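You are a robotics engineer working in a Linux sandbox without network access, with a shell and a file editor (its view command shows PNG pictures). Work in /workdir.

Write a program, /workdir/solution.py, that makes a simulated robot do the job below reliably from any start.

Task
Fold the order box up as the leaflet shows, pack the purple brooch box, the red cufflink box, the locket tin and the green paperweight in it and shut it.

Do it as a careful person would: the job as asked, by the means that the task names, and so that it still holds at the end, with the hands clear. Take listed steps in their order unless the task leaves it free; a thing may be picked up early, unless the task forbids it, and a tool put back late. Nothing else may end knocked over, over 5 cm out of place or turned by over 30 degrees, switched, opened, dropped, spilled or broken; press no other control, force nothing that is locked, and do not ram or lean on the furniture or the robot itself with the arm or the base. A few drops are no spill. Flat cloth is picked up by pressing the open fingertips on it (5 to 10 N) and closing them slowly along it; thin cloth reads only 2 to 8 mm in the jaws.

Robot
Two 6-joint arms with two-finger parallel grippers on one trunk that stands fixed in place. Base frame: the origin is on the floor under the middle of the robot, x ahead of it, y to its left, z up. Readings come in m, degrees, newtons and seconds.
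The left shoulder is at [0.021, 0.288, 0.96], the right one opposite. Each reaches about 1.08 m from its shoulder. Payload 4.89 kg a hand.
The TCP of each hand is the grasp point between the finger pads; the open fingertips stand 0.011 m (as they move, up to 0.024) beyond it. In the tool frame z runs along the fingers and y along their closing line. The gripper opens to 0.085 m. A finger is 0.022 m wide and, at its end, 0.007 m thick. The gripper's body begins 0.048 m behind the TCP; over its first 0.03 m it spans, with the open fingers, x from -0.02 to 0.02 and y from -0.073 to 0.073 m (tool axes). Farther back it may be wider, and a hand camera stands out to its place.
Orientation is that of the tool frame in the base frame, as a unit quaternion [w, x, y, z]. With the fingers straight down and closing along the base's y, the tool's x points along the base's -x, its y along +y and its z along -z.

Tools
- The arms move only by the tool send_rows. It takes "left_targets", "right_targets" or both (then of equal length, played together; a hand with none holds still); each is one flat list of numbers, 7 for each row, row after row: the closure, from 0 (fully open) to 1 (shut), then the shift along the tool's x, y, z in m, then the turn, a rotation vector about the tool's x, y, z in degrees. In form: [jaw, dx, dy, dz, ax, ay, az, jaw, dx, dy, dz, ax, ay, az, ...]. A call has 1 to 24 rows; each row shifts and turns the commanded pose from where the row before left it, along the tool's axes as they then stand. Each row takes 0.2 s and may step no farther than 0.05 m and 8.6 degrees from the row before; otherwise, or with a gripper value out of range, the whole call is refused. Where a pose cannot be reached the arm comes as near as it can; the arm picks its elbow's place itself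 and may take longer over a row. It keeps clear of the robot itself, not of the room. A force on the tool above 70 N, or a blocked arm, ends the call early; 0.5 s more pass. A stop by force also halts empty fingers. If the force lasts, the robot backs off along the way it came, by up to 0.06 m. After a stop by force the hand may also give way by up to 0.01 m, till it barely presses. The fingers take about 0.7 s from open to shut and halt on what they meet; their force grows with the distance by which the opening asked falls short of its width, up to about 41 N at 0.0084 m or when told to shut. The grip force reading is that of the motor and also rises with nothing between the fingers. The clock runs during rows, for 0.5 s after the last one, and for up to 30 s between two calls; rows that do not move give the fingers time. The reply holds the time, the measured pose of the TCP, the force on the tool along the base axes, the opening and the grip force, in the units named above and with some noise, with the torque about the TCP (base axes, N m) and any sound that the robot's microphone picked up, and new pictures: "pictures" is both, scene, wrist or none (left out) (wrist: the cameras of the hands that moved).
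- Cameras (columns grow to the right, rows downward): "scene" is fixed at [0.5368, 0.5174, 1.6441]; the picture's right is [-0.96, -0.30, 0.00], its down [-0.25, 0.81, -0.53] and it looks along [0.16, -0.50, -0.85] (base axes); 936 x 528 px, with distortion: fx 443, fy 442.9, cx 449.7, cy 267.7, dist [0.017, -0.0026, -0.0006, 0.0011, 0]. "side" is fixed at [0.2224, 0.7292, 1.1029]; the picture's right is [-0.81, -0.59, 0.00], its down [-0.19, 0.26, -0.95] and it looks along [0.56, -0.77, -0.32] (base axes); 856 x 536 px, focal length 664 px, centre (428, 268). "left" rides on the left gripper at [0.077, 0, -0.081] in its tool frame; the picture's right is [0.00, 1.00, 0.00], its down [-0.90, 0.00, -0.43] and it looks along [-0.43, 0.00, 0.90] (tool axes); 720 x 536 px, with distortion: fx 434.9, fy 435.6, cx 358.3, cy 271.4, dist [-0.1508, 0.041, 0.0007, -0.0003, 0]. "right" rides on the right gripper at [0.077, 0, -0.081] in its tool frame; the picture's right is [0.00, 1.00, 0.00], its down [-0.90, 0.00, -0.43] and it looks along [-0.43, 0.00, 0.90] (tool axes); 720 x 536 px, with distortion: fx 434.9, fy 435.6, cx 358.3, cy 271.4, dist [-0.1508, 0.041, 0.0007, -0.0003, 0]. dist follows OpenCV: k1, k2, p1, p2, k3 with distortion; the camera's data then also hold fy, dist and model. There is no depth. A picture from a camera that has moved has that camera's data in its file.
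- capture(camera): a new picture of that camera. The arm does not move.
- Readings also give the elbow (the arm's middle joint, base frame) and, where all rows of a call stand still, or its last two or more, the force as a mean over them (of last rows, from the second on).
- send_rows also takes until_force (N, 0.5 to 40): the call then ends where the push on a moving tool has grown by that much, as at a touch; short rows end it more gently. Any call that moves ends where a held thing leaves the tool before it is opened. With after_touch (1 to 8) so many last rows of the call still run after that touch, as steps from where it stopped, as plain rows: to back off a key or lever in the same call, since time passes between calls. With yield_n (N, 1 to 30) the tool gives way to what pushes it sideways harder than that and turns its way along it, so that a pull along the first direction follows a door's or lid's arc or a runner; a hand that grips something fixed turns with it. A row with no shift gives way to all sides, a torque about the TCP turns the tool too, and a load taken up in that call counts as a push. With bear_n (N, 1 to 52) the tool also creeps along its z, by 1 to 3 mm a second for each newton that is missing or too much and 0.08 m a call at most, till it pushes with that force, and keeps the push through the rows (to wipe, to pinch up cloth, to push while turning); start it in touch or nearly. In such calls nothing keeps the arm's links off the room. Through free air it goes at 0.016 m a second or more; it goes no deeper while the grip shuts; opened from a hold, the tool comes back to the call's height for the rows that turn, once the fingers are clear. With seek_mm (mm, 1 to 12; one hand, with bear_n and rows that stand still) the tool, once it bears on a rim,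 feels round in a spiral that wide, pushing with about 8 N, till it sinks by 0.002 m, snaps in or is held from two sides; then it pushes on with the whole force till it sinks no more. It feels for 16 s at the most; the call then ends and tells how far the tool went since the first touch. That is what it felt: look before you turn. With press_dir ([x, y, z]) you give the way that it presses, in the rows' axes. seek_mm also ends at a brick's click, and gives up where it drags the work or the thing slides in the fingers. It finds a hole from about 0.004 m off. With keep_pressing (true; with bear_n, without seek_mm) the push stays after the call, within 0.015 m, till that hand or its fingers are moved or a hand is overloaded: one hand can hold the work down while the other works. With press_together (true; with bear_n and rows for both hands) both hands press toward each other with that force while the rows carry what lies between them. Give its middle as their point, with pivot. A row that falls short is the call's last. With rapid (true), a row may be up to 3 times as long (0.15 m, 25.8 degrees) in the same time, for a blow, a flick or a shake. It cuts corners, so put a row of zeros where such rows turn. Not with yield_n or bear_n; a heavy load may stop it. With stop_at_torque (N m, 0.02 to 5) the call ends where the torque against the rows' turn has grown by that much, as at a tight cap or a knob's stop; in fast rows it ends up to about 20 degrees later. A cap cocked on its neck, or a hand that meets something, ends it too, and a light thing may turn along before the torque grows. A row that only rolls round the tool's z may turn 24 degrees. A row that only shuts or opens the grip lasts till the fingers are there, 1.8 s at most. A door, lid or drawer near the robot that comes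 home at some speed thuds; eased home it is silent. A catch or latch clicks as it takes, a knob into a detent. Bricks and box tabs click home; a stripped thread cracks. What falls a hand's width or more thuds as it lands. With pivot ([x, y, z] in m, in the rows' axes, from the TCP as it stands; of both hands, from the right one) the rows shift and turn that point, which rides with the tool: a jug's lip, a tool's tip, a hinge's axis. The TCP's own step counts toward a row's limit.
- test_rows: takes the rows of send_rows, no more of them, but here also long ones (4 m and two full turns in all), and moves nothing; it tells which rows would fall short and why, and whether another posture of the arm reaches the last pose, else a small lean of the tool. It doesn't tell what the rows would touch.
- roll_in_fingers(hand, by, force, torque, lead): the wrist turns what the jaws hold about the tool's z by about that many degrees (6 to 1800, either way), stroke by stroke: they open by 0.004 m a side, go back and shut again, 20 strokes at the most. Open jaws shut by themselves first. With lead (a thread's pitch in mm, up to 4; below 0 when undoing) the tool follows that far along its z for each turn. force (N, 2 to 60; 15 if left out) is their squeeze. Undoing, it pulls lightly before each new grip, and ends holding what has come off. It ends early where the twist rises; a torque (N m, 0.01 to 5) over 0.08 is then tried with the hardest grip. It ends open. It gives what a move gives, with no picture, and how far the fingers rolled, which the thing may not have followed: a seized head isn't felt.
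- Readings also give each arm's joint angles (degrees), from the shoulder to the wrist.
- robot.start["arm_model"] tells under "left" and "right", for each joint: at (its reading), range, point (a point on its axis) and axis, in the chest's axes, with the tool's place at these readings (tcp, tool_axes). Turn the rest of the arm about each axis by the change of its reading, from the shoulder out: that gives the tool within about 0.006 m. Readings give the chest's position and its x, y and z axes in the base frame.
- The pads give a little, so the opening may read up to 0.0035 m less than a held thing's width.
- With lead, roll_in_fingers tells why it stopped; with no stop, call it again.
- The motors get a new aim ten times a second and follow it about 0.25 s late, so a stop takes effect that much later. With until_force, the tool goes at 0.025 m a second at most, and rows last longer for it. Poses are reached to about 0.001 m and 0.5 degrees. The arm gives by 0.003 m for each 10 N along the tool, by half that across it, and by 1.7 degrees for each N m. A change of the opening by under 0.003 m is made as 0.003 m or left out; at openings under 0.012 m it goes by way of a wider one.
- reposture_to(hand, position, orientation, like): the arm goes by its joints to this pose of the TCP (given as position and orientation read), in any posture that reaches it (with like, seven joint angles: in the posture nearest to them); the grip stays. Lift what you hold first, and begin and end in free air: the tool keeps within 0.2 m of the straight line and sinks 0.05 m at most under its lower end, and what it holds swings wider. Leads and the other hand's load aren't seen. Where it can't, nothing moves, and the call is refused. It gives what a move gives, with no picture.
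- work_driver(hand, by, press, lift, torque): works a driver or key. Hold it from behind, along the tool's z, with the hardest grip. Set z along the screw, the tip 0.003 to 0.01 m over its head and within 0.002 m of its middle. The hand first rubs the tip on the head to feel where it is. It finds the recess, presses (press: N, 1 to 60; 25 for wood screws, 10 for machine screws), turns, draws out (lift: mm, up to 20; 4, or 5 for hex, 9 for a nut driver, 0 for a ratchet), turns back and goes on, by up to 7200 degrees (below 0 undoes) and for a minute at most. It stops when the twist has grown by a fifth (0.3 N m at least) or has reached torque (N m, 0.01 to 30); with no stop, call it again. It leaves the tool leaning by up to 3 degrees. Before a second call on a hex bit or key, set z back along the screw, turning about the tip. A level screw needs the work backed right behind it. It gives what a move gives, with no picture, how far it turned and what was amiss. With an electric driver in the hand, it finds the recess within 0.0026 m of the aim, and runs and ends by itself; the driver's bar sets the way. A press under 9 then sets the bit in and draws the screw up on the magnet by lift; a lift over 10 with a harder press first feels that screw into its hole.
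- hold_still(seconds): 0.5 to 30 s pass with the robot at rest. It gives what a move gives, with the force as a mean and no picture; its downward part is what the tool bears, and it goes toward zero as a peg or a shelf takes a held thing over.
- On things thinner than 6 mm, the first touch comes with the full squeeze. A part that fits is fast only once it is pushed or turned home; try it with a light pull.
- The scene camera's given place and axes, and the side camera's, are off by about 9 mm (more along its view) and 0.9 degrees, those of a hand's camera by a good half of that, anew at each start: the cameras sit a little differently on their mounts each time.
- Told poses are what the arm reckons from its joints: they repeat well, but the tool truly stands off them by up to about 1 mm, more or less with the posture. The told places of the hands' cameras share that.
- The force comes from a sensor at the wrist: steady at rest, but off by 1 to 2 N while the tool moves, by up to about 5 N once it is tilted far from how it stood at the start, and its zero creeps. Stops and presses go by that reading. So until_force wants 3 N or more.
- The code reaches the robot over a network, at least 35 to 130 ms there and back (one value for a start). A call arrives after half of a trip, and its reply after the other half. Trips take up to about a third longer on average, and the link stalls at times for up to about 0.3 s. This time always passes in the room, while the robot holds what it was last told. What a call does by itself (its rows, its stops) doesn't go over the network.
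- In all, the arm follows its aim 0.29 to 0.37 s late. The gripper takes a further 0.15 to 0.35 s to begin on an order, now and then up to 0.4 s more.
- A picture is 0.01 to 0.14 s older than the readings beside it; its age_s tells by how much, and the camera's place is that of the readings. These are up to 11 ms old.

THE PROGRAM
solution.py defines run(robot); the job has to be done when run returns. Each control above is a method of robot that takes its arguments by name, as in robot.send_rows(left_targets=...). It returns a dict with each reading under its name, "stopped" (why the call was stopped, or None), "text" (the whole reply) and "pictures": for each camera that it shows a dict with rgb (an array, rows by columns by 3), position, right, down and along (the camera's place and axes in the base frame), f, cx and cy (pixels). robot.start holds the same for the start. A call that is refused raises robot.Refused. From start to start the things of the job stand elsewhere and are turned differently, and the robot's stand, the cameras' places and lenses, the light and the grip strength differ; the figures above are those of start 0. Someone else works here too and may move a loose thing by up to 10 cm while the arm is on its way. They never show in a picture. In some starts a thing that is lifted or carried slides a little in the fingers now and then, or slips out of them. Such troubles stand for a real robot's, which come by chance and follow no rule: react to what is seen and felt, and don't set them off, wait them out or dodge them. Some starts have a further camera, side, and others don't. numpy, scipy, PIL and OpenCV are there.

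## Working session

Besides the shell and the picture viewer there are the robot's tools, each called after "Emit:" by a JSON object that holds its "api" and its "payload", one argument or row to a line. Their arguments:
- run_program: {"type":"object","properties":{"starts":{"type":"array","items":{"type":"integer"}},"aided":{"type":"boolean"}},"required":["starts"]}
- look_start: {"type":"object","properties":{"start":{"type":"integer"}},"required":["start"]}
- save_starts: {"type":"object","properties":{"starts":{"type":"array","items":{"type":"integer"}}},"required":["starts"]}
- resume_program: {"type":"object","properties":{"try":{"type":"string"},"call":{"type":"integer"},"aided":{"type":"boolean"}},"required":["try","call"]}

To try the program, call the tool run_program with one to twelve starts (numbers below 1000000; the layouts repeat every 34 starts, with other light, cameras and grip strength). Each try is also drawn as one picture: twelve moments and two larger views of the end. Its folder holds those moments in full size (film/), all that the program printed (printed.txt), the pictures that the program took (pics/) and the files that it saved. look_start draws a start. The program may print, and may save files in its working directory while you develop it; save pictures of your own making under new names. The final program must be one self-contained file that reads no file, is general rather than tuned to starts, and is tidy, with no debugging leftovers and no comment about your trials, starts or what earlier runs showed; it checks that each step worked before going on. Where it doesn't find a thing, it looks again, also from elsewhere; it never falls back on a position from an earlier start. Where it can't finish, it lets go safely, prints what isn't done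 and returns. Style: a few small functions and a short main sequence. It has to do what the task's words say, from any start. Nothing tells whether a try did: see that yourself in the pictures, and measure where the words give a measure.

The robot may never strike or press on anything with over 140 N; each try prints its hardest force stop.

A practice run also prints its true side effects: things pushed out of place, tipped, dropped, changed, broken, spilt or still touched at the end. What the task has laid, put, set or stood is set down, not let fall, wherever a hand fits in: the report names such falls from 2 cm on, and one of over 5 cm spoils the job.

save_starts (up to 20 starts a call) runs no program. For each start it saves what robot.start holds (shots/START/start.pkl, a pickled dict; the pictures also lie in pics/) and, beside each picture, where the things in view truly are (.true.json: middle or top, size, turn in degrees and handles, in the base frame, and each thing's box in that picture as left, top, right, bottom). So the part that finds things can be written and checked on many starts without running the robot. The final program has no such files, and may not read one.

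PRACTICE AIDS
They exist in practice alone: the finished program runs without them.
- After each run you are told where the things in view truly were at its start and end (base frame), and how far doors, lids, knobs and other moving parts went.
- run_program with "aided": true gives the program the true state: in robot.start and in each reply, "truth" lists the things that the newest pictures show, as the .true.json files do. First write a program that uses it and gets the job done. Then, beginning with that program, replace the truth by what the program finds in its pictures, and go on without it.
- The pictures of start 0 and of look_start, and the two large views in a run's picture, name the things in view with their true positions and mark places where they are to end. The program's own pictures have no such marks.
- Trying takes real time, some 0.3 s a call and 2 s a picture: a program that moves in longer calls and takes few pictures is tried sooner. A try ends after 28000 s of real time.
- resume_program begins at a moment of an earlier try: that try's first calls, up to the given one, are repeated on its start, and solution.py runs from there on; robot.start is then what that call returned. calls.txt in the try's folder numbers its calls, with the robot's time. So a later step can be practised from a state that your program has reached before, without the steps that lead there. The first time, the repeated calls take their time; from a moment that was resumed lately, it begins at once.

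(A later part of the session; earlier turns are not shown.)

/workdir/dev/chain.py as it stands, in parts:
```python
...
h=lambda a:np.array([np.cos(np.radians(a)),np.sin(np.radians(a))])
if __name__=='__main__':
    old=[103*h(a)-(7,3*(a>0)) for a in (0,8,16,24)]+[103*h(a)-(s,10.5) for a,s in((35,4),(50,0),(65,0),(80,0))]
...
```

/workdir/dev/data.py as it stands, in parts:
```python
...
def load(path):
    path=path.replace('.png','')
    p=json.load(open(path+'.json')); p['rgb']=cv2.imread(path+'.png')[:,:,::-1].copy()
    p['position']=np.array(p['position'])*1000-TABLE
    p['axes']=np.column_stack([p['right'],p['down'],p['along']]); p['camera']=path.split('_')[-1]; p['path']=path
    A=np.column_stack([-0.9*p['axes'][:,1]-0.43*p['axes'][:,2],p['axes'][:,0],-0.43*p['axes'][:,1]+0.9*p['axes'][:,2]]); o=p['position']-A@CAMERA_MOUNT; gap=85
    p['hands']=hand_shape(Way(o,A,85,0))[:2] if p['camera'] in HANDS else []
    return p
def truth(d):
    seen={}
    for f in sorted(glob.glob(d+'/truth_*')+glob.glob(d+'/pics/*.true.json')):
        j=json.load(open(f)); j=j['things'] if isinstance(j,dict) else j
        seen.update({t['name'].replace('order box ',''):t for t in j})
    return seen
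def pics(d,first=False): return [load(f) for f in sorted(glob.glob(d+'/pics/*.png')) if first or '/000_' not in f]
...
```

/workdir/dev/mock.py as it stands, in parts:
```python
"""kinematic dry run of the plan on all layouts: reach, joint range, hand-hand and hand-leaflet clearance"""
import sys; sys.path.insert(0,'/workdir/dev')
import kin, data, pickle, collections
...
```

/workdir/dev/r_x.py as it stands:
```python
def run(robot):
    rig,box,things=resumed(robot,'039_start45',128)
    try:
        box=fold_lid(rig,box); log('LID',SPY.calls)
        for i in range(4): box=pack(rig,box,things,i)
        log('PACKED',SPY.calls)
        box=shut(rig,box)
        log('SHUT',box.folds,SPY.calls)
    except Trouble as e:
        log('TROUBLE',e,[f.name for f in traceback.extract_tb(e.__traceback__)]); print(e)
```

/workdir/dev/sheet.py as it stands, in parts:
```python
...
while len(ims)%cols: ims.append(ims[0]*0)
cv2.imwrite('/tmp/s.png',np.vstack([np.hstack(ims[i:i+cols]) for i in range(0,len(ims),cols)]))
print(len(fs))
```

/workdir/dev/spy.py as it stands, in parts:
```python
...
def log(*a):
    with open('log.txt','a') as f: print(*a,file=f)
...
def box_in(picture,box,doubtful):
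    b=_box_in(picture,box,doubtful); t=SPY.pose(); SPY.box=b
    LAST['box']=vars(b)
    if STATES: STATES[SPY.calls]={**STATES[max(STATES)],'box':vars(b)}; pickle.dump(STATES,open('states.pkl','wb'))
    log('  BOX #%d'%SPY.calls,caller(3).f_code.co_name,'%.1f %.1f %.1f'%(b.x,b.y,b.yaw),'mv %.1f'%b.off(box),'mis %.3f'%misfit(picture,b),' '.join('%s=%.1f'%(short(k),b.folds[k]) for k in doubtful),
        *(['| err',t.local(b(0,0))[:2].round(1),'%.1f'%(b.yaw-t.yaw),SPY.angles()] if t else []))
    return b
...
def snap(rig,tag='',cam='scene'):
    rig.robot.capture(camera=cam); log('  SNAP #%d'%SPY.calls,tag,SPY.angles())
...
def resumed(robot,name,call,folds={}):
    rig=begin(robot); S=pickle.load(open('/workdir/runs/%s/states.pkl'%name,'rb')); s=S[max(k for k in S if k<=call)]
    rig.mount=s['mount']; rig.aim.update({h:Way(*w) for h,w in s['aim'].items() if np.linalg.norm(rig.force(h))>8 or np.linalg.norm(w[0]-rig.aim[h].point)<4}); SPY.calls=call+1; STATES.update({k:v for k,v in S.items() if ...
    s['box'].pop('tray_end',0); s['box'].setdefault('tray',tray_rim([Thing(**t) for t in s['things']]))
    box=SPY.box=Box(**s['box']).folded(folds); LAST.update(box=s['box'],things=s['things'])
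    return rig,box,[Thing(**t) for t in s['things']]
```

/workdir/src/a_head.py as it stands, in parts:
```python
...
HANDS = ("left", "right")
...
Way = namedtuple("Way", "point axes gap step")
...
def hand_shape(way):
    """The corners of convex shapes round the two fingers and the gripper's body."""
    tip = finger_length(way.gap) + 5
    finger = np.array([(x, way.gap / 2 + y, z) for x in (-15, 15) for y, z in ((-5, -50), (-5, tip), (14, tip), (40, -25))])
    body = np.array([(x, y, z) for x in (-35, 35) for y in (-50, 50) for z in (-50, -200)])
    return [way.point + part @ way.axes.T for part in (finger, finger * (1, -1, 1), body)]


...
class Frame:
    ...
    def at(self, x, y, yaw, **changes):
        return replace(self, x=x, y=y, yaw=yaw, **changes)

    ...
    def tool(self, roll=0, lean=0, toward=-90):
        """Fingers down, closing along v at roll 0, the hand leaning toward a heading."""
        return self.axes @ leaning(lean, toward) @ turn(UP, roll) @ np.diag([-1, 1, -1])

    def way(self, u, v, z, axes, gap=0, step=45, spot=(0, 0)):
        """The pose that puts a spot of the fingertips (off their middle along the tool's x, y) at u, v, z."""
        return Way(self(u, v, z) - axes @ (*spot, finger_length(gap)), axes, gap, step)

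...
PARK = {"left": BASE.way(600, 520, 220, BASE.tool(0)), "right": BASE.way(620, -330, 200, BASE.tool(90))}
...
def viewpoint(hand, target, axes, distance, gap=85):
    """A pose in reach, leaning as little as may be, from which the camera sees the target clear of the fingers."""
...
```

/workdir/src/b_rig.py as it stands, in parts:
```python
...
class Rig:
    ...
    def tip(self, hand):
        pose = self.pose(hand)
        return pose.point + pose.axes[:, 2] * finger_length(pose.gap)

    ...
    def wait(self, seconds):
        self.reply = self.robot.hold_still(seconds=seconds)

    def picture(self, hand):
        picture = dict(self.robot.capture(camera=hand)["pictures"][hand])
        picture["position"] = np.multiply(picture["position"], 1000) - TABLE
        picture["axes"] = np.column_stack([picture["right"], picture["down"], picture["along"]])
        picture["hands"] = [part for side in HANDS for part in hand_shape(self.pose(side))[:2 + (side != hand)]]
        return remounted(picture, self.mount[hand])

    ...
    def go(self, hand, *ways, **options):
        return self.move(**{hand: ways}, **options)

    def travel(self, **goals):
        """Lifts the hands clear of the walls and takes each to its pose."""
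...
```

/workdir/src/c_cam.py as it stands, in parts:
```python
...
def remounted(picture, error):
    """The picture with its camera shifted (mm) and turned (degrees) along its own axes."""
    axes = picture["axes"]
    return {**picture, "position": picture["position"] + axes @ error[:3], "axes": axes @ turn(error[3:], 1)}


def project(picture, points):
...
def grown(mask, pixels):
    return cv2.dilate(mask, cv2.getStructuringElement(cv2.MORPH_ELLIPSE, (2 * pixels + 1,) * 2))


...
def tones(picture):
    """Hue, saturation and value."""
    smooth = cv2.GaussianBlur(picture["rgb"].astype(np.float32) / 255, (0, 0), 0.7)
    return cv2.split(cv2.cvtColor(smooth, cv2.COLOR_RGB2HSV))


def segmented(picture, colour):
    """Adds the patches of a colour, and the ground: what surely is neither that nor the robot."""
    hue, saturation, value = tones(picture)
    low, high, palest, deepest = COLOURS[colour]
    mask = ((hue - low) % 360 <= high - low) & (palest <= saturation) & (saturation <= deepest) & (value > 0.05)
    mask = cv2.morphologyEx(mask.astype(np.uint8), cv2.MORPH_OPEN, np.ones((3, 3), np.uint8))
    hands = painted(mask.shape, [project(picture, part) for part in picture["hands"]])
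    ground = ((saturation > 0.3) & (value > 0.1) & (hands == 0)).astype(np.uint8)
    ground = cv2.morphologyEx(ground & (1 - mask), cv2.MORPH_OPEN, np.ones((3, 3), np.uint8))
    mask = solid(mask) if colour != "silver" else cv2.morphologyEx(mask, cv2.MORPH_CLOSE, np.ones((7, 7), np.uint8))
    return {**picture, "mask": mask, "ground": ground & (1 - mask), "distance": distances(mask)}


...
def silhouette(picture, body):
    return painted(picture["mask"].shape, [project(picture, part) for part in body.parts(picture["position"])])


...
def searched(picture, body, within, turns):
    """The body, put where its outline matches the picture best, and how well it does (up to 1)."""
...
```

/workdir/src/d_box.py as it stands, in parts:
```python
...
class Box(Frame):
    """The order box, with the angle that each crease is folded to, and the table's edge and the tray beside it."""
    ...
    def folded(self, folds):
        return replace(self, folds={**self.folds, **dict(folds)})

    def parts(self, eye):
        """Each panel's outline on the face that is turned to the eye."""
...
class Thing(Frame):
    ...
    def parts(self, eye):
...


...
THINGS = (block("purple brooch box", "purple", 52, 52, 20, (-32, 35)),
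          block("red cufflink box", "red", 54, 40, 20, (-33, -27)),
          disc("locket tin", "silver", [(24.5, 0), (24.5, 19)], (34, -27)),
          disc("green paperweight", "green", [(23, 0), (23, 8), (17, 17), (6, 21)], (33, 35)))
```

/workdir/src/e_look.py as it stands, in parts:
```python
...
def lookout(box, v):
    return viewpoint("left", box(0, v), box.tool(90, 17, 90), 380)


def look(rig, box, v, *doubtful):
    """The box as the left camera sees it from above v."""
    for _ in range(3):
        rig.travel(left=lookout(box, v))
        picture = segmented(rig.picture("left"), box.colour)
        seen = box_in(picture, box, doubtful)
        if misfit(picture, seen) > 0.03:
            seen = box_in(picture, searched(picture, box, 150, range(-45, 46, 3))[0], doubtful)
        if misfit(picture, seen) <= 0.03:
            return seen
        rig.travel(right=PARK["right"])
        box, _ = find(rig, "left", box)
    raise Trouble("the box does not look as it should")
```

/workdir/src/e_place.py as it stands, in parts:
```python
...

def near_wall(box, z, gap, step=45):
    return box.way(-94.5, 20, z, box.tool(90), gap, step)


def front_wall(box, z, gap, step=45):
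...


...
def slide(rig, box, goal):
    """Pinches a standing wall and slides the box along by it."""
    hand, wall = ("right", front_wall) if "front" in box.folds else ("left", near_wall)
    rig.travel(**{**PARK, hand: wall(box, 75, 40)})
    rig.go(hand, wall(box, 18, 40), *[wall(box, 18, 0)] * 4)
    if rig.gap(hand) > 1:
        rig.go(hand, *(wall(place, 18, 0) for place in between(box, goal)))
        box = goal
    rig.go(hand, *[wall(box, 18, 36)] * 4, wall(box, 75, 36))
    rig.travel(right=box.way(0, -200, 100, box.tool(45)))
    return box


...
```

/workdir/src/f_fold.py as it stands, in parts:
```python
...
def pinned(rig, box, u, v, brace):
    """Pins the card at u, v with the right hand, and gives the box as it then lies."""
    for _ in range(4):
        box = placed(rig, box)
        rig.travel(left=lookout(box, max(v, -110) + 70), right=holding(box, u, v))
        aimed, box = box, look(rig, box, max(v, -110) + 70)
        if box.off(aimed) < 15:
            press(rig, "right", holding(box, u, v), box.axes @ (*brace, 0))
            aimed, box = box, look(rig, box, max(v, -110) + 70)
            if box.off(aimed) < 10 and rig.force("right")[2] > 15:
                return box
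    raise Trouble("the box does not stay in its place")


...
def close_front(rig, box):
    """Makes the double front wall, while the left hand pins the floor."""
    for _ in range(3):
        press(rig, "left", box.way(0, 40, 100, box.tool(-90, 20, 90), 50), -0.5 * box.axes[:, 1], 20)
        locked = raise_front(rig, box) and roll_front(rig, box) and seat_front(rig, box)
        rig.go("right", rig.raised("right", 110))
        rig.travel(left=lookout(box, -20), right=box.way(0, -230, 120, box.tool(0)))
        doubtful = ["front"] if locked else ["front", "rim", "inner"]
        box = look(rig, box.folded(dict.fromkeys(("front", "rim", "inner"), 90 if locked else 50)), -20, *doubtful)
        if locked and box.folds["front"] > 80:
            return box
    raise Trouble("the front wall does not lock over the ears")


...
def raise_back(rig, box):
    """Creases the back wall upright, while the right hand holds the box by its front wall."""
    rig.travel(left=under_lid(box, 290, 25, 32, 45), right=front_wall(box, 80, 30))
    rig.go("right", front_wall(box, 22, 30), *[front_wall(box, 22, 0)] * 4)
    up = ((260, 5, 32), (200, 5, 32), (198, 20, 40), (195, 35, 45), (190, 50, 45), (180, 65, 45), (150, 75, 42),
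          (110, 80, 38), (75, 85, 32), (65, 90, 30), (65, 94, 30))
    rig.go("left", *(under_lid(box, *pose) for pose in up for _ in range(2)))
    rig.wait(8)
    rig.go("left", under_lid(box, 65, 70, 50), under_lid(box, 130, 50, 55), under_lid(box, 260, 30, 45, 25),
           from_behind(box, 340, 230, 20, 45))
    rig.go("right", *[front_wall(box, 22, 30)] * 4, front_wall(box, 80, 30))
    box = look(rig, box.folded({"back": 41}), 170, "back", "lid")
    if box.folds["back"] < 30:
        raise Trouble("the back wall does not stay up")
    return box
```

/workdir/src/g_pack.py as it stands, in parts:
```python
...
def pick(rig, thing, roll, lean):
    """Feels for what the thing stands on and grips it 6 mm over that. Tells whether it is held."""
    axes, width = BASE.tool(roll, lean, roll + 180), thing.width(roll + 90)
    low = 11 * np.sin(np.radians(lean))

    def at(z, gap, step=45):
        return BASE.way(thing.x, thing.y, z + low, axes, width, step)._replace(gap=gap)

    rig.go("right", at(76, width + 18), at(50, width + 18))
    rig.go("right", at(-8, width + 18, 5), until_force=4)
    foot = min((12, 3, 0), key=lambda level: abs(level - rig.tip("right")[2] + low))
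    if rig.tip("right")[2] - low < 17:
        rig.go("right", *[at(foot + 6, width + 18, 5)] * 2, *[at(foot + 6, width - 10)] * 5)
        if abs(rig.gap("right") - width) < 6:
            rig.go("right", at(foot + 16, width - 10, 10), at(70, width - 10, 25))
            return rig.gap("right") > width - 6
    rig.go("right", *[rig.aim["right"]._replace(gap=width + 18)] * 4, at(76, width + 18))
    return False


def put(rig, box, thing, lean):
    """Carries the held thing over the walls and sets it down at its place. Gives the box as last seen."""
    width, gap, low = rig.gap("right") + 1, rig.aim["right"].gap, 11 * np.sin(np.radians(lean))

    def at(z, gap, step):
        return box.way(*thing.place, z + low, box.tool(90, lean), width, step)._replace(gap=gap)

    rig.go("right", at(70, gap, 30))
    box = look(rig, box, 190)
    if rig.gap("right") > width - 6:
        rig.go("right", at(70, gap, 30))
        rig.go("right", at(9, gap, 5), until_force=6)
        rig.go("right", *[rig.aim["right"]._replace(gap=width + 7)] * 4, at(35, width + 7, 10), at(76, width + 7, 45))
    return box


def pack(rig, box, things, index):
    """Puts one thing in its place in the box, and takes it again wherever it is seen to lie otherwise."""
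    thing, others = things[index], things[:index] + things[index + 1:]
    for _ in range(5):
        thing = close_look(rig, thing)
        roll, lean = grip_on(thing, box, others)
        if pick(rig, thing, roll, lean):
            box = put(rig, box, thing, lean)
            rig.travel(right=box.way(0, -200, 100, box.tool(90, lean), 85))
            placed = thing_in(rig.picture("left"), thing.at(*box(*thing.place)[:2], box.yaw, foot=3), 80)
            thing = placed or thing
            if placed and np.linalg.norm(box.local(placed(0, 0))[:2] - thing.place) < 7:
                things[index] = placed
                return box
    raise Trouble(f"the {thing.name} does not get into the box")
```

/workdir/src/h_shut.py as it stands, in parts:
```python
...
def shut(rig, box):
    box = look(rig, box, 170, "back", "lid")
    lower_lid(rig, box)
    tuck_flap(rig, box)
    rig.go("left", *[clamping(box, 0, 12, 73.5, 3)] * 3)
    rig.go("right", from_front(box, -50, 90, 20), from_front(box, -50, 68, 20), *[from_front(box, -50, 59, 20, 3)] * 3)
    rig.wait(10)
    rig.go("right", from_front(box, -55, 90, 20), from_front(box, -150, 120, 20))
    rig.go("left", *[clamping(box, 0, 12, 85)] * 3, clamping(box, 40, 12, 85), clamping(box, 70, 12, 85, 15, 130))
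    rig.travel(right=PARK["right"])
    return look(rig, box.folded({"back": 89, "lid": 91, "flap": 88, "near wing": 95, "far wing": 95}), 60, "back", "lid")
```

```bash
cd /workdir && dev/lg . 190 | sed -E 's/(fbe|nbe|ffe|nfe|fs|ns|inn|rim)=[0-9.-]+ ?//g' | grep -v " look l"
```

```text
040_start45
 338.2 #130 pinned l tip [0.1 282.6 270.3] err [0. -0.4 -0.2] a0.3 F [-0.3 -0.4 0.7] g85.0 
 338.2 #130 pinned r tip [14.4 165.3 75.8] err [-0.6 0.3 0.8] a0.2 F [0. -2.6 -0.5] g49.9 
 BOX #131 pinned 694.3 124.1 -0.0 mv 1.3 mis 0.003 | err [0.7 1.5] -0.3 
 341.7 #132 press r tip [13. 165.8 6.3] err [4.2 0.8 23.] a1.4 F [3.6 -3.7 35.] g53.1 
 BOX #133 pinned 693.7 124.2 -0.1 mv 0.9 mis 0.002 | err [0.1 1.6] -0.5 
 346.4 #134 edge_grip l tip [-149.9 190.3 0.1] err [0.9 -1.7 0.1] a0.5 F [0.2 0. 0.9] g0.0 
 348.6 #135 edge_grip l tip [-142.2 190.8 -2.1] err [-6.7 -1.2 0.9] a0.9 F [-24.2 2.8 9.8] g0.0 
 357.1 #137 bend_up l tip [-69.9 231.1 10.9] err [0.9 -0.9 1.3] a0.5 F [-1.9 -1.7 4.4] g0.0 
 369.1 #139 bend_up l tip [-108.1 191.6 91.4] err [1.7 -0.4 -0.1] a0.3 F [0.1 0.1 0.] g0.0 
 BOX #141 fold 695.1 123.7 -0.5 mv 2.3 mis 0.003 nw=98.8 | err [-0.1 1.4] -0.3 nw=98.3
 375.7 #143 pinned r tip [-14.9 164.4 75.] err [0.1 -0.6 0.1] a0.2 F [0.1 -2.2 0.4] g49.3 
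 BOX #144 pinned 692.4 122.7 -0.4 mv 3.2 mis 0.001 | err [-0.8 1.6] -0.4 nw=98.3 
 378.5 #145 press r tip [-13.4 164.9 6.3] err [-0.6 -0. 23.1] a1.0 F [-9.5 -9.7 38.3] g53.1 
 BOX #146 pinned 692.6 122.6 -0.4 mv 0.2 mis 0.003 | err [-0.7 1.3] -0.5 nw=98.3
 384.2 #147 edge_grip l tip [149.8 191.6 0.4] err [-1.3 -0.5 0.4] a0.3 F [0.1 0.1 0.8] g0.0 
 386.3 #148 edge_grip l tip [140.9 191.5 0.5] err [5.2 -0.6 5.6] a1.3 F [17.4 -0.2 6.2] g0.0 
 387.7 #149 edge_grip l tip [140.8 191.6 0.6] err [6.9 -0.5 5.7] a1.7 F [23.9 -1.8 5.] g0.0 
 396.0 #151 bend_up l tip [68.9 231.4 11.9] err [-0.7 -0.6 2.3] a0.3 F [1.8 -0.9 4.] g0.0 
 407.1 #153 bend_up l tip [107.7 191.7 92.3] err [-0.9 -0.4 0.8] a0.3 F [0.3 0.3 0.] g0.0 
 BOX #155 fold 692.6 123.7 -0.2 mv 1.6 mis 0.002 fw=98.1 | err [-1. 1.4] -0.5 fw=97.9 nw=98.3
 413.7 #157 pinned r tip [-0.1 175.4 74.7] err [-0.1 0.4 -0.2] a0.2 F [-0.2 -2.5 -0.2] g49.3 
 BOX #158 pinned 693.4 123.3 -0.2 mv 1.0 mis 0.001 | err [-0.2 1.2] -0.4 fw=97.9 nw=98.3 
 416.4 #159 press r tip [-0.2 176.7 6.2] err [1.7 -2.6 23.] a0.4 F [-6. -16.2 37.1] g53.1 
 BOX #160 pinned 693.7 124.5 -0.2 mv 1.3 mis 0.001 | err [-0.5 1.4] -0.4 fw=97.9 nw=98.3
 425.1 #162 edge_grip l tip [-0.3 359.8 0.8] err [-0.2 0.1 0.8] a0.3 F [-0.1 0.2 1.] g0.0 
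 427.2 #163 edge_grip l tip [-0.2 349.9 0.2] err [-0.2 5.7 3.2] a1.0 F [0.5 14.4 4.2] g0.0 
 428.6 #164 edge_grip l tip [-0.2 349.9 0.2] err [-0.2 8.7 3.2] a1.5 F [-0.6 22.2 6.] g0.0 
 433.5 #165 bend_up l tip [-0.5 307. 34.3] err [-0.5 1.3 1.] a0.4 F [0.1 4.1 1.2] g0.0 
 436.9 #167 bend_up l tip [-0.4 345.7 92.1] err [-0.4 0.9 0.6] a0.2 F [-0.1 -0. 0.2] g0.0 
 BOX #169 fold 693.6 126.8 -0.2 mv 2.3 mis 0.002 fla=53.0 | err [-1. 3.2] -0.5 fw=97.8 fla=51.0 nw=98.3
 448.9 #170 raise_back l tip [-0.6 358.7 118.7] err [-0.7 -0.1 0.4] a0.2 F [-0.5 0.1 1.] g0.0 
 448.9 #170 raise_back r tip [0.4 -83.3 80.2] err [0.4 0. 0.2] a0.3 F [0.3 -0.1 0.] g30.4 
 451.9 #171 raise_back r tip [0.4 -83.7 21.9] err [0.4 -0.3 0.2] a0.1 F [-0.3 -0.2 0.] g9.6 
 465.8 #174 raise_back l tip [-0.6 92.8 63.4] err [-0.6 1.1 2.6] a0.4 F [0.2 5.1 1.8] g0.0 
 478.9 #176 raise_back l tip [-0.7 350.2 228.3] err [-0.8 -0.1 2.1] a0.2 F [-0.4 -0.3 0.5] g0.0 
 481.2 #177 raise_back r tip [0.4 -83.4 79.9] err [0.3 0. -0.1] a0.2 F [0.2 -0.4 -0.3] g30.4 
 BOX #179 raise_back 695.0 130.9 -0.5 mv 5.0 mis 0.001 bac=45.4 lid=-5.9 | err [0.2 4.2] -0.3 fla=50.5 fro=89.5 
LID 179
 489.6 #180 close_look r tip [-24.6 -460.4 145.2] err [0.4 0.1 0.6] a0.2 F [-0.6 0.5 -0.4] g85.0 
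 THING #181 close_look purple 680.8 -348.9 49.7 | true [681. -350. 22.] 50.0 0
 491.4 #182 pick r tip [-9.9 -479.9 54.8] err [0.5 0. 0.3] a0.3 F [0.1 -0.2 -0.6] g70.5 
 494.2 #183 pick r tip [-9.9 -479.8 11.9] err [0.5 0.1 15.4] a0.3 F [-0.8 -0. 1.7] g70.5 stopped in row 11 (right hand): the force on the tool changed by as much as was asked; the commanded 
 497.5 #184 pick r tip [-9.7 -479.8 17.6] err [0.6 0. -0.3] a0.5 F [-0.1 -0.5 -0.] g51.3 
 498.9 #185 pick r tip [-10.6 -479.9 69.9] err [-0.3 -0.1 0.] a0.5 F [0. -0.4 -0.3] g51.3 
 503.2 #186 put r tip [-31.5 35.4 70.] err [0.4 0.3 0.2] a0.3 F [0.1 -0.4 -0.8] g51.3 
 BOX #188 put 695.2 131.0 -0.4 mv 0.4 mis 0.019 | err [0.4 4.4] -0.2 bac=40.5 fla=50.5 fro=89.5 
 505.5 #189 put r tip [-31.8 35.2 69.8] err [0.2 0.1 -0.] a0.4 F [0.3 -0.4 -0.1] g51.3 
 508.9 #190 put r tip [-31.7 35.6 9.1] err [0.3 0.5 0.3] a0.4 F [-0.1 -0.6 -0.2] g51.3 
 511.4 #191 put r tip [-31.4 35.4 77.9] err [0.5 0.3 0.3] a0.5 F [0.5 -0.7 -0.7] g60.0 
 513.6 #192 pack r tip [-0.8 -200.2 100.2] err [-0.8 -0.2 0.3] a0.5 F [-0.2 -0.5 -0.8] g84.7 
 THING #193 pack purple None | true [664. 165. 13.] 90.0 0
 516.0 #194 close_look r tip [-25.8 -460. 144.2] err [-1. -0.4 -0.3] a0.2 F [-0. 0.7 0.] g84.7 
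 THING #195 close_look purple None | true [664. 165. 13.] 90.0 0
 518.9 #196 find r tip [28.8 -531.1 387.5] err [-1.6 -0.3 -0.3] a0.2 F [-0.1 -0.2 -0.1] g84.7 
 521.2 #198 find r tip [28.1 -330.8 388.] err [-1. 0.1 0.2] a0.3 F [0.2 -0.3 -0.5] g84.7 
 524.7 #200 close_look r tip [-46.5 40.2 144.1] err [-0.4 -0.1 -0.4] a0.5 F [-0.3 -0. 0.] g84.7 
 THING #201 close_look purple 659.7 165.8 89.2 | true [664. 165. 13.] 90.0 0
 526.0 #202 close_look r tip [-50.4 54.9 145.] err [-1. -0.2 0.5] a0.4 F [-0.3 0.2 -0.3] g84.7 
 THING #203 close_look purple 659.4 165.8 89.7 | true [664. 165. 13.] 90.0 0
 527.7 #204 pick r tip [-35.8 34.5 54.3] err [0.1 -0.1 0.] a0.3 F [0.7 -0.1 0.2] g69.9 
 530.7 #205 pick r tip [-35.5 34.5 8.] err [0.5 -0.1 11.7] a0.2 F [0.2 -0.6 0.9] g69.9 stopped in row 12 (right hand): the force on the tool changed by as much as was asked; the commanded po
 533.8 #206 pick r tip [-36.3 34.7 18.5] err [-0.4 0.1 0.6] a0.5 F [-0.3 -0.1 0.6] g51.3 
 535.2 #207 pick r tip [-36.3 34.5 69.9] err [-0.4 -0.1 0.] a0.4 F [-0.1 -0.4 -0.4] g51.3 
 536.1 #208 put r tip [-33. 34.9 70.1] err [-1.1 -0.2 0.3] a0.4 F [0.3 -0.3 -0.7] g51.3 
 BOX #209 put 694.9 131.1 -0.4 mv 0.4 mis 0.023 | err [0.3 4.5] -0.1 bac=40.4 fla=50.5 fro=89.4 
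 537.2 #210 put r tip [-32.7 34.7 70.] err [-0.8 -0.3 0.2] a0.4 F [0. -0.6 -0.3] g51.3 
 540.5 #211 put r tip [-32.4 34.8 18.4] err [-0.5 -0.3 9.6] a0.4 F [0.6 -0.2 0.7] g51.3 stopped in row 13 (right hand): the force on the tool changed by as much as was asked; the commanded p
 542.9 #212 put r tip [-32.1 35.2 77.2] err [-0.1 0.3 -0.4] a0.3 F [-0.5 -1. -0.4] g60.0 
 545.0 #213 pack r tip [0.4 -199.6 101.1] err [0.4 0.4 1.1] a0.2 F [0. -0.2 -0.2] g85.0 
 THING #214 pack purple None | true [663. 165. 13.] 89.0 0
 547.4 #215 close_look r tip [-49.9 55.5 144.3] err [-0.4 0.6 -0.3] a0.5 F [-0.9 0.1 -0.2] g85.0 
 THING #216 close_look purple 658.6 165.9 89.0 | true [663. 165. 13.] 89.0 0
 549.1 #217 pick r tip [-36.5 34.5 54.1] err [0. 0. -0.2] a0.4 F [-0.3 -0.1 -0.2] g69.9 
 552.0 #218 pick r tip [-36.4 34.6 8.1] err [0.2 0.1 11.8] a0.5 F [0.6 0.1 0.6] g69.9 stopped in row 12 (right hand): the force on the tool changed by as much as was asked; the commanded pos
 555.4 #219 pick r tip [-36.4 34.7 18.5] err [0. 0.1 0.6] a0.5 F [-0. -0.3 0.] g51.3 
 556.8 #220 pick r tip [-36.8 34.4 70.] err [-0.4 -0.2 0.1] a0.5 F [0. -0.3 -0.6] g51.3 
 557.7 #221 put r tip [-32.4 34.9 69.8] err [-0.5 -0.1 -0.] a0.3 F [-0.2 -0.7 -0.4] g51.3 
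 BOX #222 put 694.9 131.3 -0.4 mv 0.3 mis 0.024 | err [0.3 4.7] -0.0 bac=40.4 fla=50.5 fro=89.4 
 558.8 #223 put r tip [-32.4 34.7 69.8] err [-0.5 -0.3 -0.] a0.3 F [0.3 -0.4 -0.3] g51.3 
 562.1 #224 put r tip [-32.2 34.7 18.6] err [-0.3 -0.3 9.8] a0.3 F [0.1 -0.4 0.9] g51.3 stopped in row 13 (right hand): the force on the tool changed by as much as was asked; the commanded p
 564.6 #225 put r tip [-31.9 35. 76.9] err [0. -0. -0.7] a0.3 F [-0.2 -0.6 -0.1] g60.0 
 566.8 #226 pack r tip [-0.6 -200.1 99.8] err [-0.6 -0.2 -0.1] a0.4 F [-0.3 -0.4 -0.4] g84.7 
 THING #227 pack purple None | true [663. 166. 13.] 90.0 0
 569.4 #228 close_look r tip [-50.9 55.2 144.1] err [-0.6 0.4 -0.4] a0.1 F [-0.1 -0.1 -0.5] g84.7 
 THING #229 close_look purple 658.5 166.2 89.3 | true [663. 166. 13.] 90.0 0
 571.1 #230 pick r tip [-36.7 35.1 54.1] err [-0.2 0.4 -0.2] a0.2 F [0. -0.5 0.2] g69.9 
 574.0 #231 pick r tip [-36.3 34.9 8.7] err [0.3 0.2 12.4] a0.1 F [0.4 -0.3 0.8] g69.9 stopped in row 12 (right hand): the force on the tool changed by as much as was asked; the commanded po
 577.4 #232 pick r tip [-36.7 34.3 18.6] err [-0.2 -0.4 0.7] a0.2 F [0.1 -0.1 0.4] g51.3 
 578.8 #233 pick r tip [-37. 34.5 69.6] err [-0.5 -0.2 -0.3] a0.2 F [0.3 -0.3 -0.8] g51.3 
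 579.7 #234 put r tip [-32.9 34.7 69.7] err [-1. -0.3 -0.1] a0.5 F [-0.2 -0.4 -0.8] g51.3 
 BOX #235 put 694.8 131.6 -0.3 mv 0.5 mis 0.024 | err [0.3 5.] 0.0 bac=40.3 fla=50.5 fro=89.4 
 580.9 #236 put r tip [-32.8 34.4 69.4] err [-0.9 -0.6 -0.4] a0.2 F [0. -0.4 -0.7] g51.3 
 584.1 #237 put r tip [-32. 34.8 18.4] err [-0.1 -0.2 9.6] a0.2 F [0.2 -0.7 0.9] g51.3 stopped in row 13 (right hand): the force on the tool changed by as much as was asked; the commanded po
 586.7 #238 put r tip [-32.7 35.4 77.8] err [-0.8 0.4 0.2] a0.3 F [0. -0.4 -0.2] g60.0 
 588.8 #239 pack r tip [-1. -199.9 100.2] err [-1. 0.1 0.2] a0.1 F [0.2 -0.5 -0.5] g85.0 
 THING #240 pack purple None | true [663. 166. 13.] 90.0 0
 591.3 #241 close_look r tip [-51.5 55.5 144.6] err [-1.3 0.7 0.] a0.2 F [-0.1 -0. -0.1] g85.0 
 THING #242 close_look purple 658.4 166.9 89.5 | true [663. 166. 13.] 90.0 0
 593.0 #243 pick r tip [-37.1 35.1 54.] err [-0.6 0.1 -0.3] a0.3 F [0.1 -0.6 0.] g69.9 
 596.0 #244 pick r tip [-37.1 35.1 8.8] err [-0.5 0.1 12.5] a0.2 F [0.5 -0.5 0.7] g69.9 stopped in row 12 (right hand): the force on the tool changed by as much as was asked; the commanded p
 599.3 #245 pick r tip [-37.1 34.9 18.5] err [-0.5 -0.2 0.6] a0.2 F [0. -0.2 0.2] g51.3 
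 600.7 #246 pick r tip [-37.1 34.9 69.8] err [-0.5 -0.2 -0.1] a0.2 F [-0.2 -0.2 -0.5] g51.3 
 601.6 #247 put r tip [-32.5 35. 69.8] err [-0.5 -0. -0.] a0.3 F [0. -0.1 -0.1] g51.3 
 BOX #248 put 695.2 131.9 -0.3 mv 0.5 mis 0.025 | err [0.8 5.3] 0.0 bac=40.2 fla=50.5 fro=89.4 
 602.8 #249 put r tip [-31.6 34.9 69.5] err [0.4 -0.1 -0.3] a0.3 F [0. -0.3 -0.2] g51.3 
 606.0 #250 put r tip [-31.8 35.1 18.5] err [0.2 0.1 9.7] a0.3 F [0.1 -0.3 1.1] g51.3 stopped in row 13 (right hand): the force on the tool changed by as much as was asked; the commanded pos
 608.4 #251 put r tip [-32.6 35. 77.7] err [-0.7 0. 0.1] a0.3 F [0.1 -0.4 -0.1] g60.0 
 610.5 #252 pack r tip [-0.7 -200.4 100.6] err [-0.7 -0.4 0.6] a0.3 F [-0.2 -0. -0.2] g85.0 
 THING #253 pack purple None | true [664. 167. 13.] 90.0 0
TROUBLE the purple brooch box does not get into the box ['run', 'pack']
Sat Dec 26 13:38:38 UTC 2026
```

```bash
cd /workdir && ls runs/040_start45/pics | grep png | sed -n 4,22p | tr '\n' ' '; cat > dev/ov.py <<'E'
"""overlay of the box estimate on pictures: ov.py run call..."""
import sys; sys.path.insert(0,'/workdir/dev')
from data import *
def shots(d):
    S=pickle.load(open(d+'/states.pkl','rb')); C=[int(f.split('_')[-2]) for f in sorted(glob.glob(d+'/truth_*'))]
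    P=[p for p in pics(d) if p['camera'] in HANDS]; P=P[len(P)-len(C):]; out={}
    for c,p in zip(C,P):
        s=S[max([k for k in S if k<=c])]; p['hands']=[q for h in HANDS for q in hand_shape(Way(*s['aim'][h]))[:2+(h!=p['camera'])]]
        T={t['name'].replace('order box ',''):t for t in json.load(open(glob.glob(d+'/truth_%03d_*'%c)[0]))}
        out[c]=remounted(p,s['mount'][p['camera']]),s,T
    return out
def draw(p,body):
    p=segmented(p,body.colour); im=(255*(p['rgb']/255.)**0.7).astype(np.uint8); inside=silhouette(p,body); band=cv2.dilate(inside,np.ones((41,41),np.uint8))-inside
    im[(inside&p['ground'])>0]=(255,0,0); im[(band&p['mask'])>0]=(255,255,0)
    for part in body.parts(p['position']): cv2.polylines(im,[project(p,part).round().astype(np.int32)],True,(255,0,255),1)
    return im[:,:,::-1]
def sheet(ims,cols=3,sc=.6):
    ims=[cv2.resize(i,None,fx=sc,fy=sc,interpolation=cv2.INTER_AREA) for i in ims]
    while len(ims)%cols: ims.append(ims[0]*0)
    cv2.imwrite('/tmp/s.png',np.vstack([np.hstack(ims[i:i+cols]) for i in range(0,len(ims),cols)]))
if __name__=='__main__':
    Z=shots(glob.glob('/workdir/runs/%s*'%sys.argv[1])[0])
    sheet([draw(Z[int(c)][0],Box(**{k:v for k,v in Z[int(c)][1]['box'].items() if k!='tray_end'})) for c in sys.argv[2:]])
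E
python3 dev/ov.py 040 141 169 179 188 193 201
```

```text
176_left.png 179_left.png 181_left.png 192_left.png 195_left.png 197_left.png 207_left.png 219_left.png 221_right.png 229_left.png 234_left.png 236_right.png 238_right.png 240_right.png 242_right.png 244_right.png 251_left.png 256_left.png 258_right.png 
```

View /tmp/s.png

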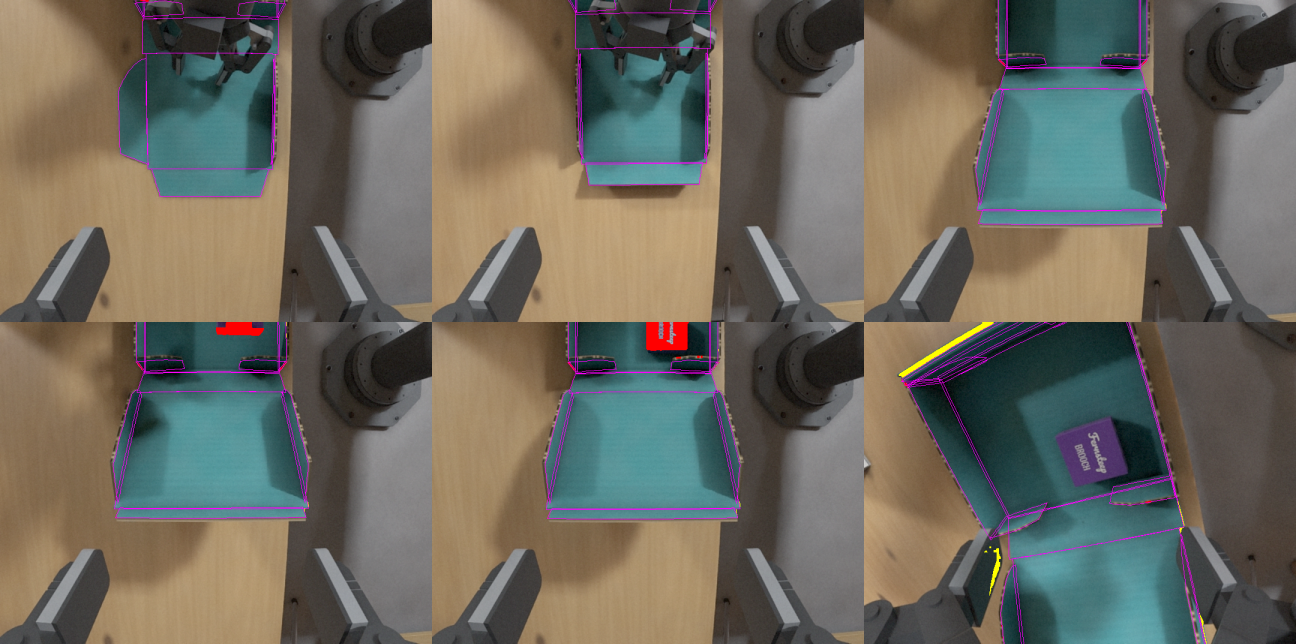

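```bash
cd /workdir && python3 - <<'E'
p='src/c_cam.py'; s=open(p).read()
s=s.replace('''    ground = ((saturation > 0.3) & (value > 0.1) & (hands == 0)).astype(np.uint8)
''','''    wooden = (12 < hue) & (hue < 60) if colour == "teal" else True
    ground = (wooden & (saturation > 0.3) & (value > 0.1) & (hands == 0)).astype(np.uint8)
''')
open(p,'w').write(s)
p='src/e_look.py'; s=open(p).read()
s=s.replace('''    return viewpoint("left", box(0, v), box.tool(90, 17, 90), 380)
''','''    """Where the left camera looks at v from: straight above or, once the lid is up, from over the lid."""
    return viewpoint("left", box(0, v), box.tool(90, 37 if "back" in box.folds else 17, 90), 380)
''').replace('"""The box as the left camera sees it from above v."""','"""The box as the left camera sees it."""')
open(p,'w').write(s)
p='src/f_fold.py'; s=open(p).read()
s=s.replace('max(v, -110) + 70','np.clip(v + 70, -40, 170)').replace('box.folded({"back": 41}), 170, "back", "lid")','box.folded({"back": 41}), 60, "back")')
s=s.replace('''    rig.go("right", *[front_wall(box, 22, 30)] * 4, front_wall(box, 80, 30))
''','''    rig.go("right", *[front_wall(box, 22, 30)] * 4, front_wall(box, 80, 30), aside(box))
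''')
s=s.replace('right=box.way(0, -230, 120, box.tool(0)))','right=aside(box))')
open(p,'w').write(s)
p='src/e_place.py'; s=open(p).read()
s=s.replace('''def near_wall(''','''def aside(box):
    """The right hand, out of the left camera's way."""
    return box.way(0, -220, 110, box.tool(45), 60)


def near_wall(''').replace('rig.travel(right=box.way(0, -200, 100, box.tool(45)))','rig.travel(right=aside(box))')
open(p,'w').write(s)
p='src/g_pack.py'; s=open(p).read()
s=s.replace('look(rig, box, 190)','look(rig, box, 60)').replace('rig.travel(right=box.way(0, -200, 100, box.tool(90, lean), 85))','rig.travel(right=aside(box))')
s=s.replace('''    foot = min((12, 3, 0), key=lambda level: abs(level - rig.tip("right")[2] + low))
    if rig.tip("right")[2] - low < 17:
''','''    felt = rig.tip("right")[2] - low
    foot = 12 if felt > 10 else 3 if felt > 1.5 else 0
    if felt < 17:
''')
open(p,'w').write(s)
p='src/h_shut.py'; s=open(p).read()
s=s.replace('box = look(rig, box, 170, "back", "lid")','box = look(rig, box, 60, "back")')
open(p,'w').write(s)
E
python3 dev/mock.py 0 2 11 22 v | cut -c1-400; dev/mk r_x.py
```

```text
0 t603 210 [(117, 220, 't21', 9), (117, 30, 't54', 24)] [(71, 0, 52), (-29, 0, 40), (67, 0, 49), (67, 0, 46)] {'hands bend_in': (8, 8, 4)}
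2 t617 213 [(117, 130, 't14', 27), (117, 220, 't16', 9), (117, 40, 't15', 10)] [(72, 0, 52), (-28, 0, 40), (68, 0, 49), (68, 6, 46)] {'hands edge_grip': (14, 7, 9), 'hands bend_up': (14, 7, 9), 'hands bend_in': (8, 8, 4), 'leaflet right pick': -3}
11 t589 204 [(117, 110, 't46', 9)] [(50, 0, 52), (40, 0, 40), (76, 0, 49), (76, 0, 46)] {'hands bend_in': (8, 8, 4)}
22 t615 213 [(117, 310, 't22', 30), (57, 285, 't12', 10), (57, 185, 't16', 8)] [(88, 0, 52), (-12, 0, 40), (69, 6, 49), (69, 6, 46)] {'hands bend_in': (8, 8, 4)}
```

```bash
cd /workdir && python3 - <<'E'
p='dev/r_x.py'; s=open(p).read()
s=s.replace("""        log('SHUT',box.folds,SPY.calls)
""","""        log('SHUT',SPY.calls)
        rig.travel(left=viewpoint("left", box(0,0,40), box.tool(0,35,180), 330)); box_in(segmented(rig.picture('left'),'teal'),box,['back','lid'])
        rig.travel(left=PARK['left'],right=viewpoint("right", box(0,-40,40), box.tool(90,35), 330)); box_in(segmented(rig.picture('right'),'teal'),box,['back','lid'])
        rig.wait(20); snap(rig,cam='right')
""")
open(p,'w').write(s)
E
dev/mk r_x.py
```

```text
(no output)
```

Emit:
{"api": "resume_program", "payload": {
  "try": "039_start45",
  "call": 128,
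  "aided": true
}}

```text
start 45: the program ran to its end; ended at 563 s after 95 calls; force stops 0; side effects: none; picture: runs/041_start45/film.png
truly, at the start (base frame, m): order box middle [0.754, 0.038, 0.741], turned -7.0 degrees; purple brooch box middle [0.681, -0.35, 0.762], turned 50.0 degrees; order box inside top [0.754, 0.04, 0.743], turned -7.0 degrees; red cufflink box middle [0.808, -0.348, 0.762], turned 40.0 degrees; locket tin middle [0.743, -0.285, 0.761], turned 46.0 degrees; green paperweight middle [0.745, -0.412, 0.762], turned 46.0 degrees; order box left side middle [0.635, 0.052, 0.741], turned to 0.0 degrees (shut 90.0, open 0.0); order box left back ear middle [0.649, 0.162, 0.741], turned to 0.0 degrees (shut 90.0, open 0.0); order box left front ear middle [0.622, -0.059, 0.741], turned to -0.0 degrees (shut 90.0, open 0.0); brown project board middle [0.744, -0.349, 0.746], turned 46.0 degrees; order box left lid wing middle [0.672, 0.27, 0.741], turned to 0.0 degrees (shut 90.0, open 0.0); order box back wall middle [0.767, 0.149, 0.741], turned to -0.0 degrees (shut 90.0, open 0.0); order box front wall middle [0.741, -0.072, 0.741], turned to -0.0 degrees (shut 90.0, open 0.0); order box lid middle [0.779, 0.254, 0.741], turned to 0.0 degrees (shut 90.0, open 0.0); order box wall top middle [0.737, -0.1, 0.741], turned to -0.0 degrees (shut 90.0, open 0.0); order box inner wall middle [0.734, -0.127, 0.741], turned to -0.0 degrees (shut 90.0, open 0.0)
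truly, at the end (base frame, m): order box middle [0.695, 0.125, 0.741], turned 0.0 degrees; purple brooch box middle [0.663, 0.161, 0.753], turned 90.0 degrees; order box inside top [0.695, 0.126, 0.743], turned 0.0 degrees; red cufflink box middle [0.663, 0.099, 0.753], turned 90.0 degrees; locket tin middle [0.743, -0.285, 0.761], turned 46.0 degrees; green paperweight middle [0.745, -0.412, 0.762], turned 46.0 degrees; order box lid flap middle [0.694, 0.373, 0.899], turned to 51.1 degrees (shut 90.0, open 0.0); order box lid middle [0.695, 0.311, 0.826], turned to -0.2 degrees (shut 90.0, open 0.0); order box right lid wing middle [0.782, 0.302, 0.842], turned to 98.1 degrees (shut 90.0, open 0.0); order box left lid wing middle [0.607, 0.301, 0.842], turned to 97.5 degrees (shut 90.0, open 0.0); order box back wall middle [0.695, 0.23, 0.757], turned to 40.3 degrees (shut 90.0, open 0.0); order box left back ear middle [0.628, 0.207, 0.765], turned to 91.2 degrees (shut 90.0, open 0.0); order box right back ear middle [0.761, 0.207, 0.765], turned to 91.8 degrees (shut 90.0, open 0.0); order box right side middle [0.789, 0.125, 0.766], turned to 91.4 degrees (shut 90.0, open 0.0); order box left side middle [0.601, 0.125, 0.766], turned to 91.4 degrees (shut 90.0, open 0.0); order box wall top middle [0.695, 0.041, 0.791], turned to 84.9 degrees (shut 90.0, open 0.0)
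truly, parts that move: order box left side turns from 90 (shut) to 0 (open) degrees: 0 at the start, 0 to 91.5 on the way, 91.4 at the end; order box left back ear turns from 90 (shut) to 0 (open) degrees: 0 at the start, 0 to 91.3 on the way, 91.2 at the end; order box left front ear turns from 90 (shut) to 0 (open) degrees: -0 at the start, -0 to 89.6 on the way, 89.6 at the end; order box left lid wing turns from 90 (shut) to 0 (open) degrees: 0 at the start, -0.3 to 163.8 on the way, 97.5 at the end; order box back wall turns from 90 (shut) to 0 (open) degrees: -0 at the start, -0.2 to 90.6 on the way, 40.3 at the end; order box front wall turns from 90 (shut) to 0 (open) degrees: -0 at the start, -0 to 90.4 on the way, 89.4 at the end; order box lid turns from 90 (shut) to 0 (open) degrees: 0 at the start, -0.2 to 13.4 on the way, -0.2 at the end; order box wall top turns from 90 (shut) to 0 (open) degrees: -0 at the start, -0 to 85.7 on the way, 84.9 at the end
the red cufflink box does not stay in its place
```

```bash
cd /workdir && dev/lg . 170 | sed -E 's/(fbe|nbe|ffe|nfe|fs|ns|inn|rim)=[0-9.-]+ ?//g; s/stopped in row.*/STOP/' | grep -vE " (look|pinned|press|edge_grip|bend_up|close_look|raise_back) [lr] |BOX.*pinned"
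```

```text
041_start45
 BOX #141 fold 695.4 123.7 -0.5 mv 2.4 mis 0.002 nw=98.1 | err [0.2 1.1] -0.3 nw=97.7
 BOX #155 fold 694.2 123.6 -0.1 mv 1.6 mis 0.003 fw=98.5 | err [0.6 1.] -0.4 fw=98.2 nw=97.6
 BOX #169 fold 695.1 125.2 -0.1 mv 0.9 mis 0.002 fla=50.2 | err [0.3 1.3] -0.5 fw=98.2 fla=51.5 nw=97.6
 BOX #179 raise_back 695.7 126.4 -0.2 mv 1.5 mis 0.001 bac=40.2 | err [0.7 1.7] -0.2 bac=40.3 fw=98.1 fla=51.1 fro=89.4 nw=97.5 
LID 179
 THING #181 close_look purple 680.8 -348.8 49.7 | true [681. -350. 22.] 50.0 0
 491.9 #182 pick r tip [-13.4 -475.1 53.4] err [-0.1 0.1 -1.1] a0.3 F [0.1 -0.3 -0.3] g70.5 
 494.6 #183 pick r tip [-13.4 -475. 11.7] err [-0.2 0.2 15.2] a0.2 F [-1. 0.2 2.] g70.5 STOP
 497.8 #184 pick r tip [-13.3 -475.2 18.3] err [-0.1 -0. 0.5] a0.4 F [-0. -0.2 1.3] g50.8 
 499.1 #185 pick r tip [-13.6 -475.4 69.7] err [-0.4 -0.2 -0.1] a0.4 F [0. -0.3 0.] g50.8 
 503.5 #186 put r tip [-33.8 34.3 69.7] err [-1.7 -0.7 -0.1] a0.3 F [-0.1 -0.5 0.2] g50.8 
 BOX #187 put 695.8 126.5 -0.2 mv 0.3 mis 0.001 | err [1. 1.7] -0.2 bac=40.3 fla=51.1 fro=89.4 nw=97.5 
 504.6 #188 put r tip [-33.5 34.4 69.7] err [-1.5 -0.7 -0.1] a0.2 F [0. -0.8 -0.7] g50.8 
 507.9 #189 put r tip [-33.5 34.6 9.5] err [-1.5 -0.4 0.7] a0.1 F [-0.2 -0.2 1.5] g50.8 
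 510.7 #190 put r tip [-33.6 35. 77.6] err [-1.6 -0. 0.1] a0.1 F [0.1 0. -0.4] g58.9 
 512.8 #191 pack r tip [-0.4 -220.1 109.9] err [-0.4 -0.2 0.1] a0.5 F [0. -1. -0.2] g58.9 
 THING #192 pack purple 663.8 161.7 -1.2 | true [663. 161. 13.] 90.0 0
 THING #194 close_look red 806.9 -345.4 39.7 | true [808. -348. 22.] 40.0 0
 517.1 #195 pick r tip [112.7 -471.3 53.6] err [0.5 0.3 0.4] a0.4 F [-0. 0.1 -0.2] g58.0 
 519.9 #196 pick r tip [113. -471.2 11.7] err [0.7 0.4 16.5] a0.3 F [-1.2 0.2 2.1] g58.0 STOP
 522.9 #197 pick r tip [112.1 -472.3 18.] err [-0.3 -0.6 0.] a0.4 F [-0.1 -0.6 -0.2] g40.0 
 524.2 #198 pick r tip [112. -471.7 70.] err [-0.4 -0. 0.] a0.4 F [-0.1 -0.5 -1.1] g40.0 
 528.2 #199 put r tip [-33.2 -26.4 69.3] err [-0.2 0.6 -0.6] a0.2 F [0.4 -0.4 -0.9] g40.0 
 BOX #200 put 695.6 126.2 -0.2 mv 0.6 mis 0.002 | err [0.8 1.4] -0.2 bac=40.3 fla=51.1 fro=89.4 
 529.3 #201 put r tip [-32.8 -26.3 69.5] err [0.2 0.6 -0.4] a0.2 F [0.6 -0.8 -0.4] g40.0 
 532.7 #202 put r tip [-32.6 -27.1 9.1] err [0.4 -0.1 0.2] a0.1 F [-0.4 -1. 1.5] g40.0 
 535.2 #203 put r tip [-32.8 -27.2 76.6] err [0.2 -0.2 -0.6] a0.2 F [0.2 -0.4 -0.3] g48.7 
 537.4 #204 pack r tip [-0.1 -219.8 110.] err [-0.2 0.1 0.] a0.4 F [0.2 -0.3 -0.4] g60.0 
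 THING #205 pack red None | true [663. 99. 13.] 90.0 0
 THING #207 close_look red None | true [663. 99. 13.] 90.0 0
 542.6 #208 find r tip [26.3 -526.1 387.6] err [-2.3 0.1 -0.2] a0.3 F [-0.3 -0.6 -0.6] g84.7 
 545.0 #210 find r tip [26.5 -325.8 387.4] err [-1.3 0.4 -0.4] a0.4 F [-0.1 -0. -0.1] g84.7 
 THING #213 close_look red None | true [663. 99. 13.] 90.0 0
 551.0 #214 find r tip [25.8 -126. 387.3] err [-1.1 0.1 -0.5] a0.3 F [0.1 -0.4 -0.3] g84.7 
 THING #217 close_look red None | true [663. 99. 13.] 90.0 0
 556.9 #218 find r tip [25.5 -126. 387.3] err [-1.4 0.1 -0.5] a0.5 F [0.1 0.2 -0.1] g84.7 
 THING #221 close_look red None | true [663. 99. 13.] 90.0 0
 563.0 #222 find r tip [26.3 -126.2 386.7] err [-0.7 -0. -1.1] a0.4 F [0.3 -0.2 -0.9] g84.7 
TROUBLE the red cufflink box does not stay in its place ['run', 'pack', 'close_look']
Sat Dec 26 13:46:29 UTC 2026
```

```bash
cd /workdir && cat > /tmp/t.py <<'E'
import sys; sys.path.insert(0,'/workdir/dev')
from ov import *
Z=shots('/workdir/runs/041_start45'); ims=[]
for c in (192,205,213):
    p,s,T=Z[c]; th=THINGS[c>192]; t=T[th.name]; th=th.at(*np.multiply(t['centre'][:2],1000),t['yaw'],foot=3)
    q=segmented(p,th.colour); print(c,searched(q,th,80,th.turns)[1]); inside=silhouette(q,th)>0; band=(grown(inside.astype(np.uint8),15)>0)&~inside
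    print([np.percentile(x[inside],[10,50,90]).round(2) for x in tones(p)],[np.percentile(x[band],[10,50,90]).round(2) for x in tones(p)])
    im=(255*(p['rgb']/255.)**0.7).astype(np.uint8)[:,:,::-1]; ims+=[im,np.dstack([q['ground']*120,q['ground']*0,q['mask']*255])]
sheet(ims[::2]+ims[1::2],3,.55)
E
python3 /tmp/t.py
```

```text
192 0.7735750675201416
[array([230.66, 267.64, 272.06]), array([0.26, 0.58, 0.6 ]), array([0.15, 0.38, 0.48])] [array([180.49, 184.63, 190.39]), array([0.53, 0.59, 0.8 ]), array([0.06, 0.21, 0.28])]
205 0.5790047645568848
[array([  0.44,   2.11, 359.1 ]), array([0.49, 0.77, 0.84]), array([0.06, 0.3 , 0.37])] [array([154.43, 177.32, 269.55]), array([0.4 , 0.59, 0.77]), array([0.02, 0.05, 0.33])]
213 0.6222686767578125
[array([  0.49,   1.83, 355.68]), array([0.38, 0.8 , 0.83]), array([0.1 , 0.32, 0.38])] [array([161.47, 180.48, 266.1 ]), array([0.46, 0.6 , 0.77]), array([0.02, 0.06, 0.23])]
```

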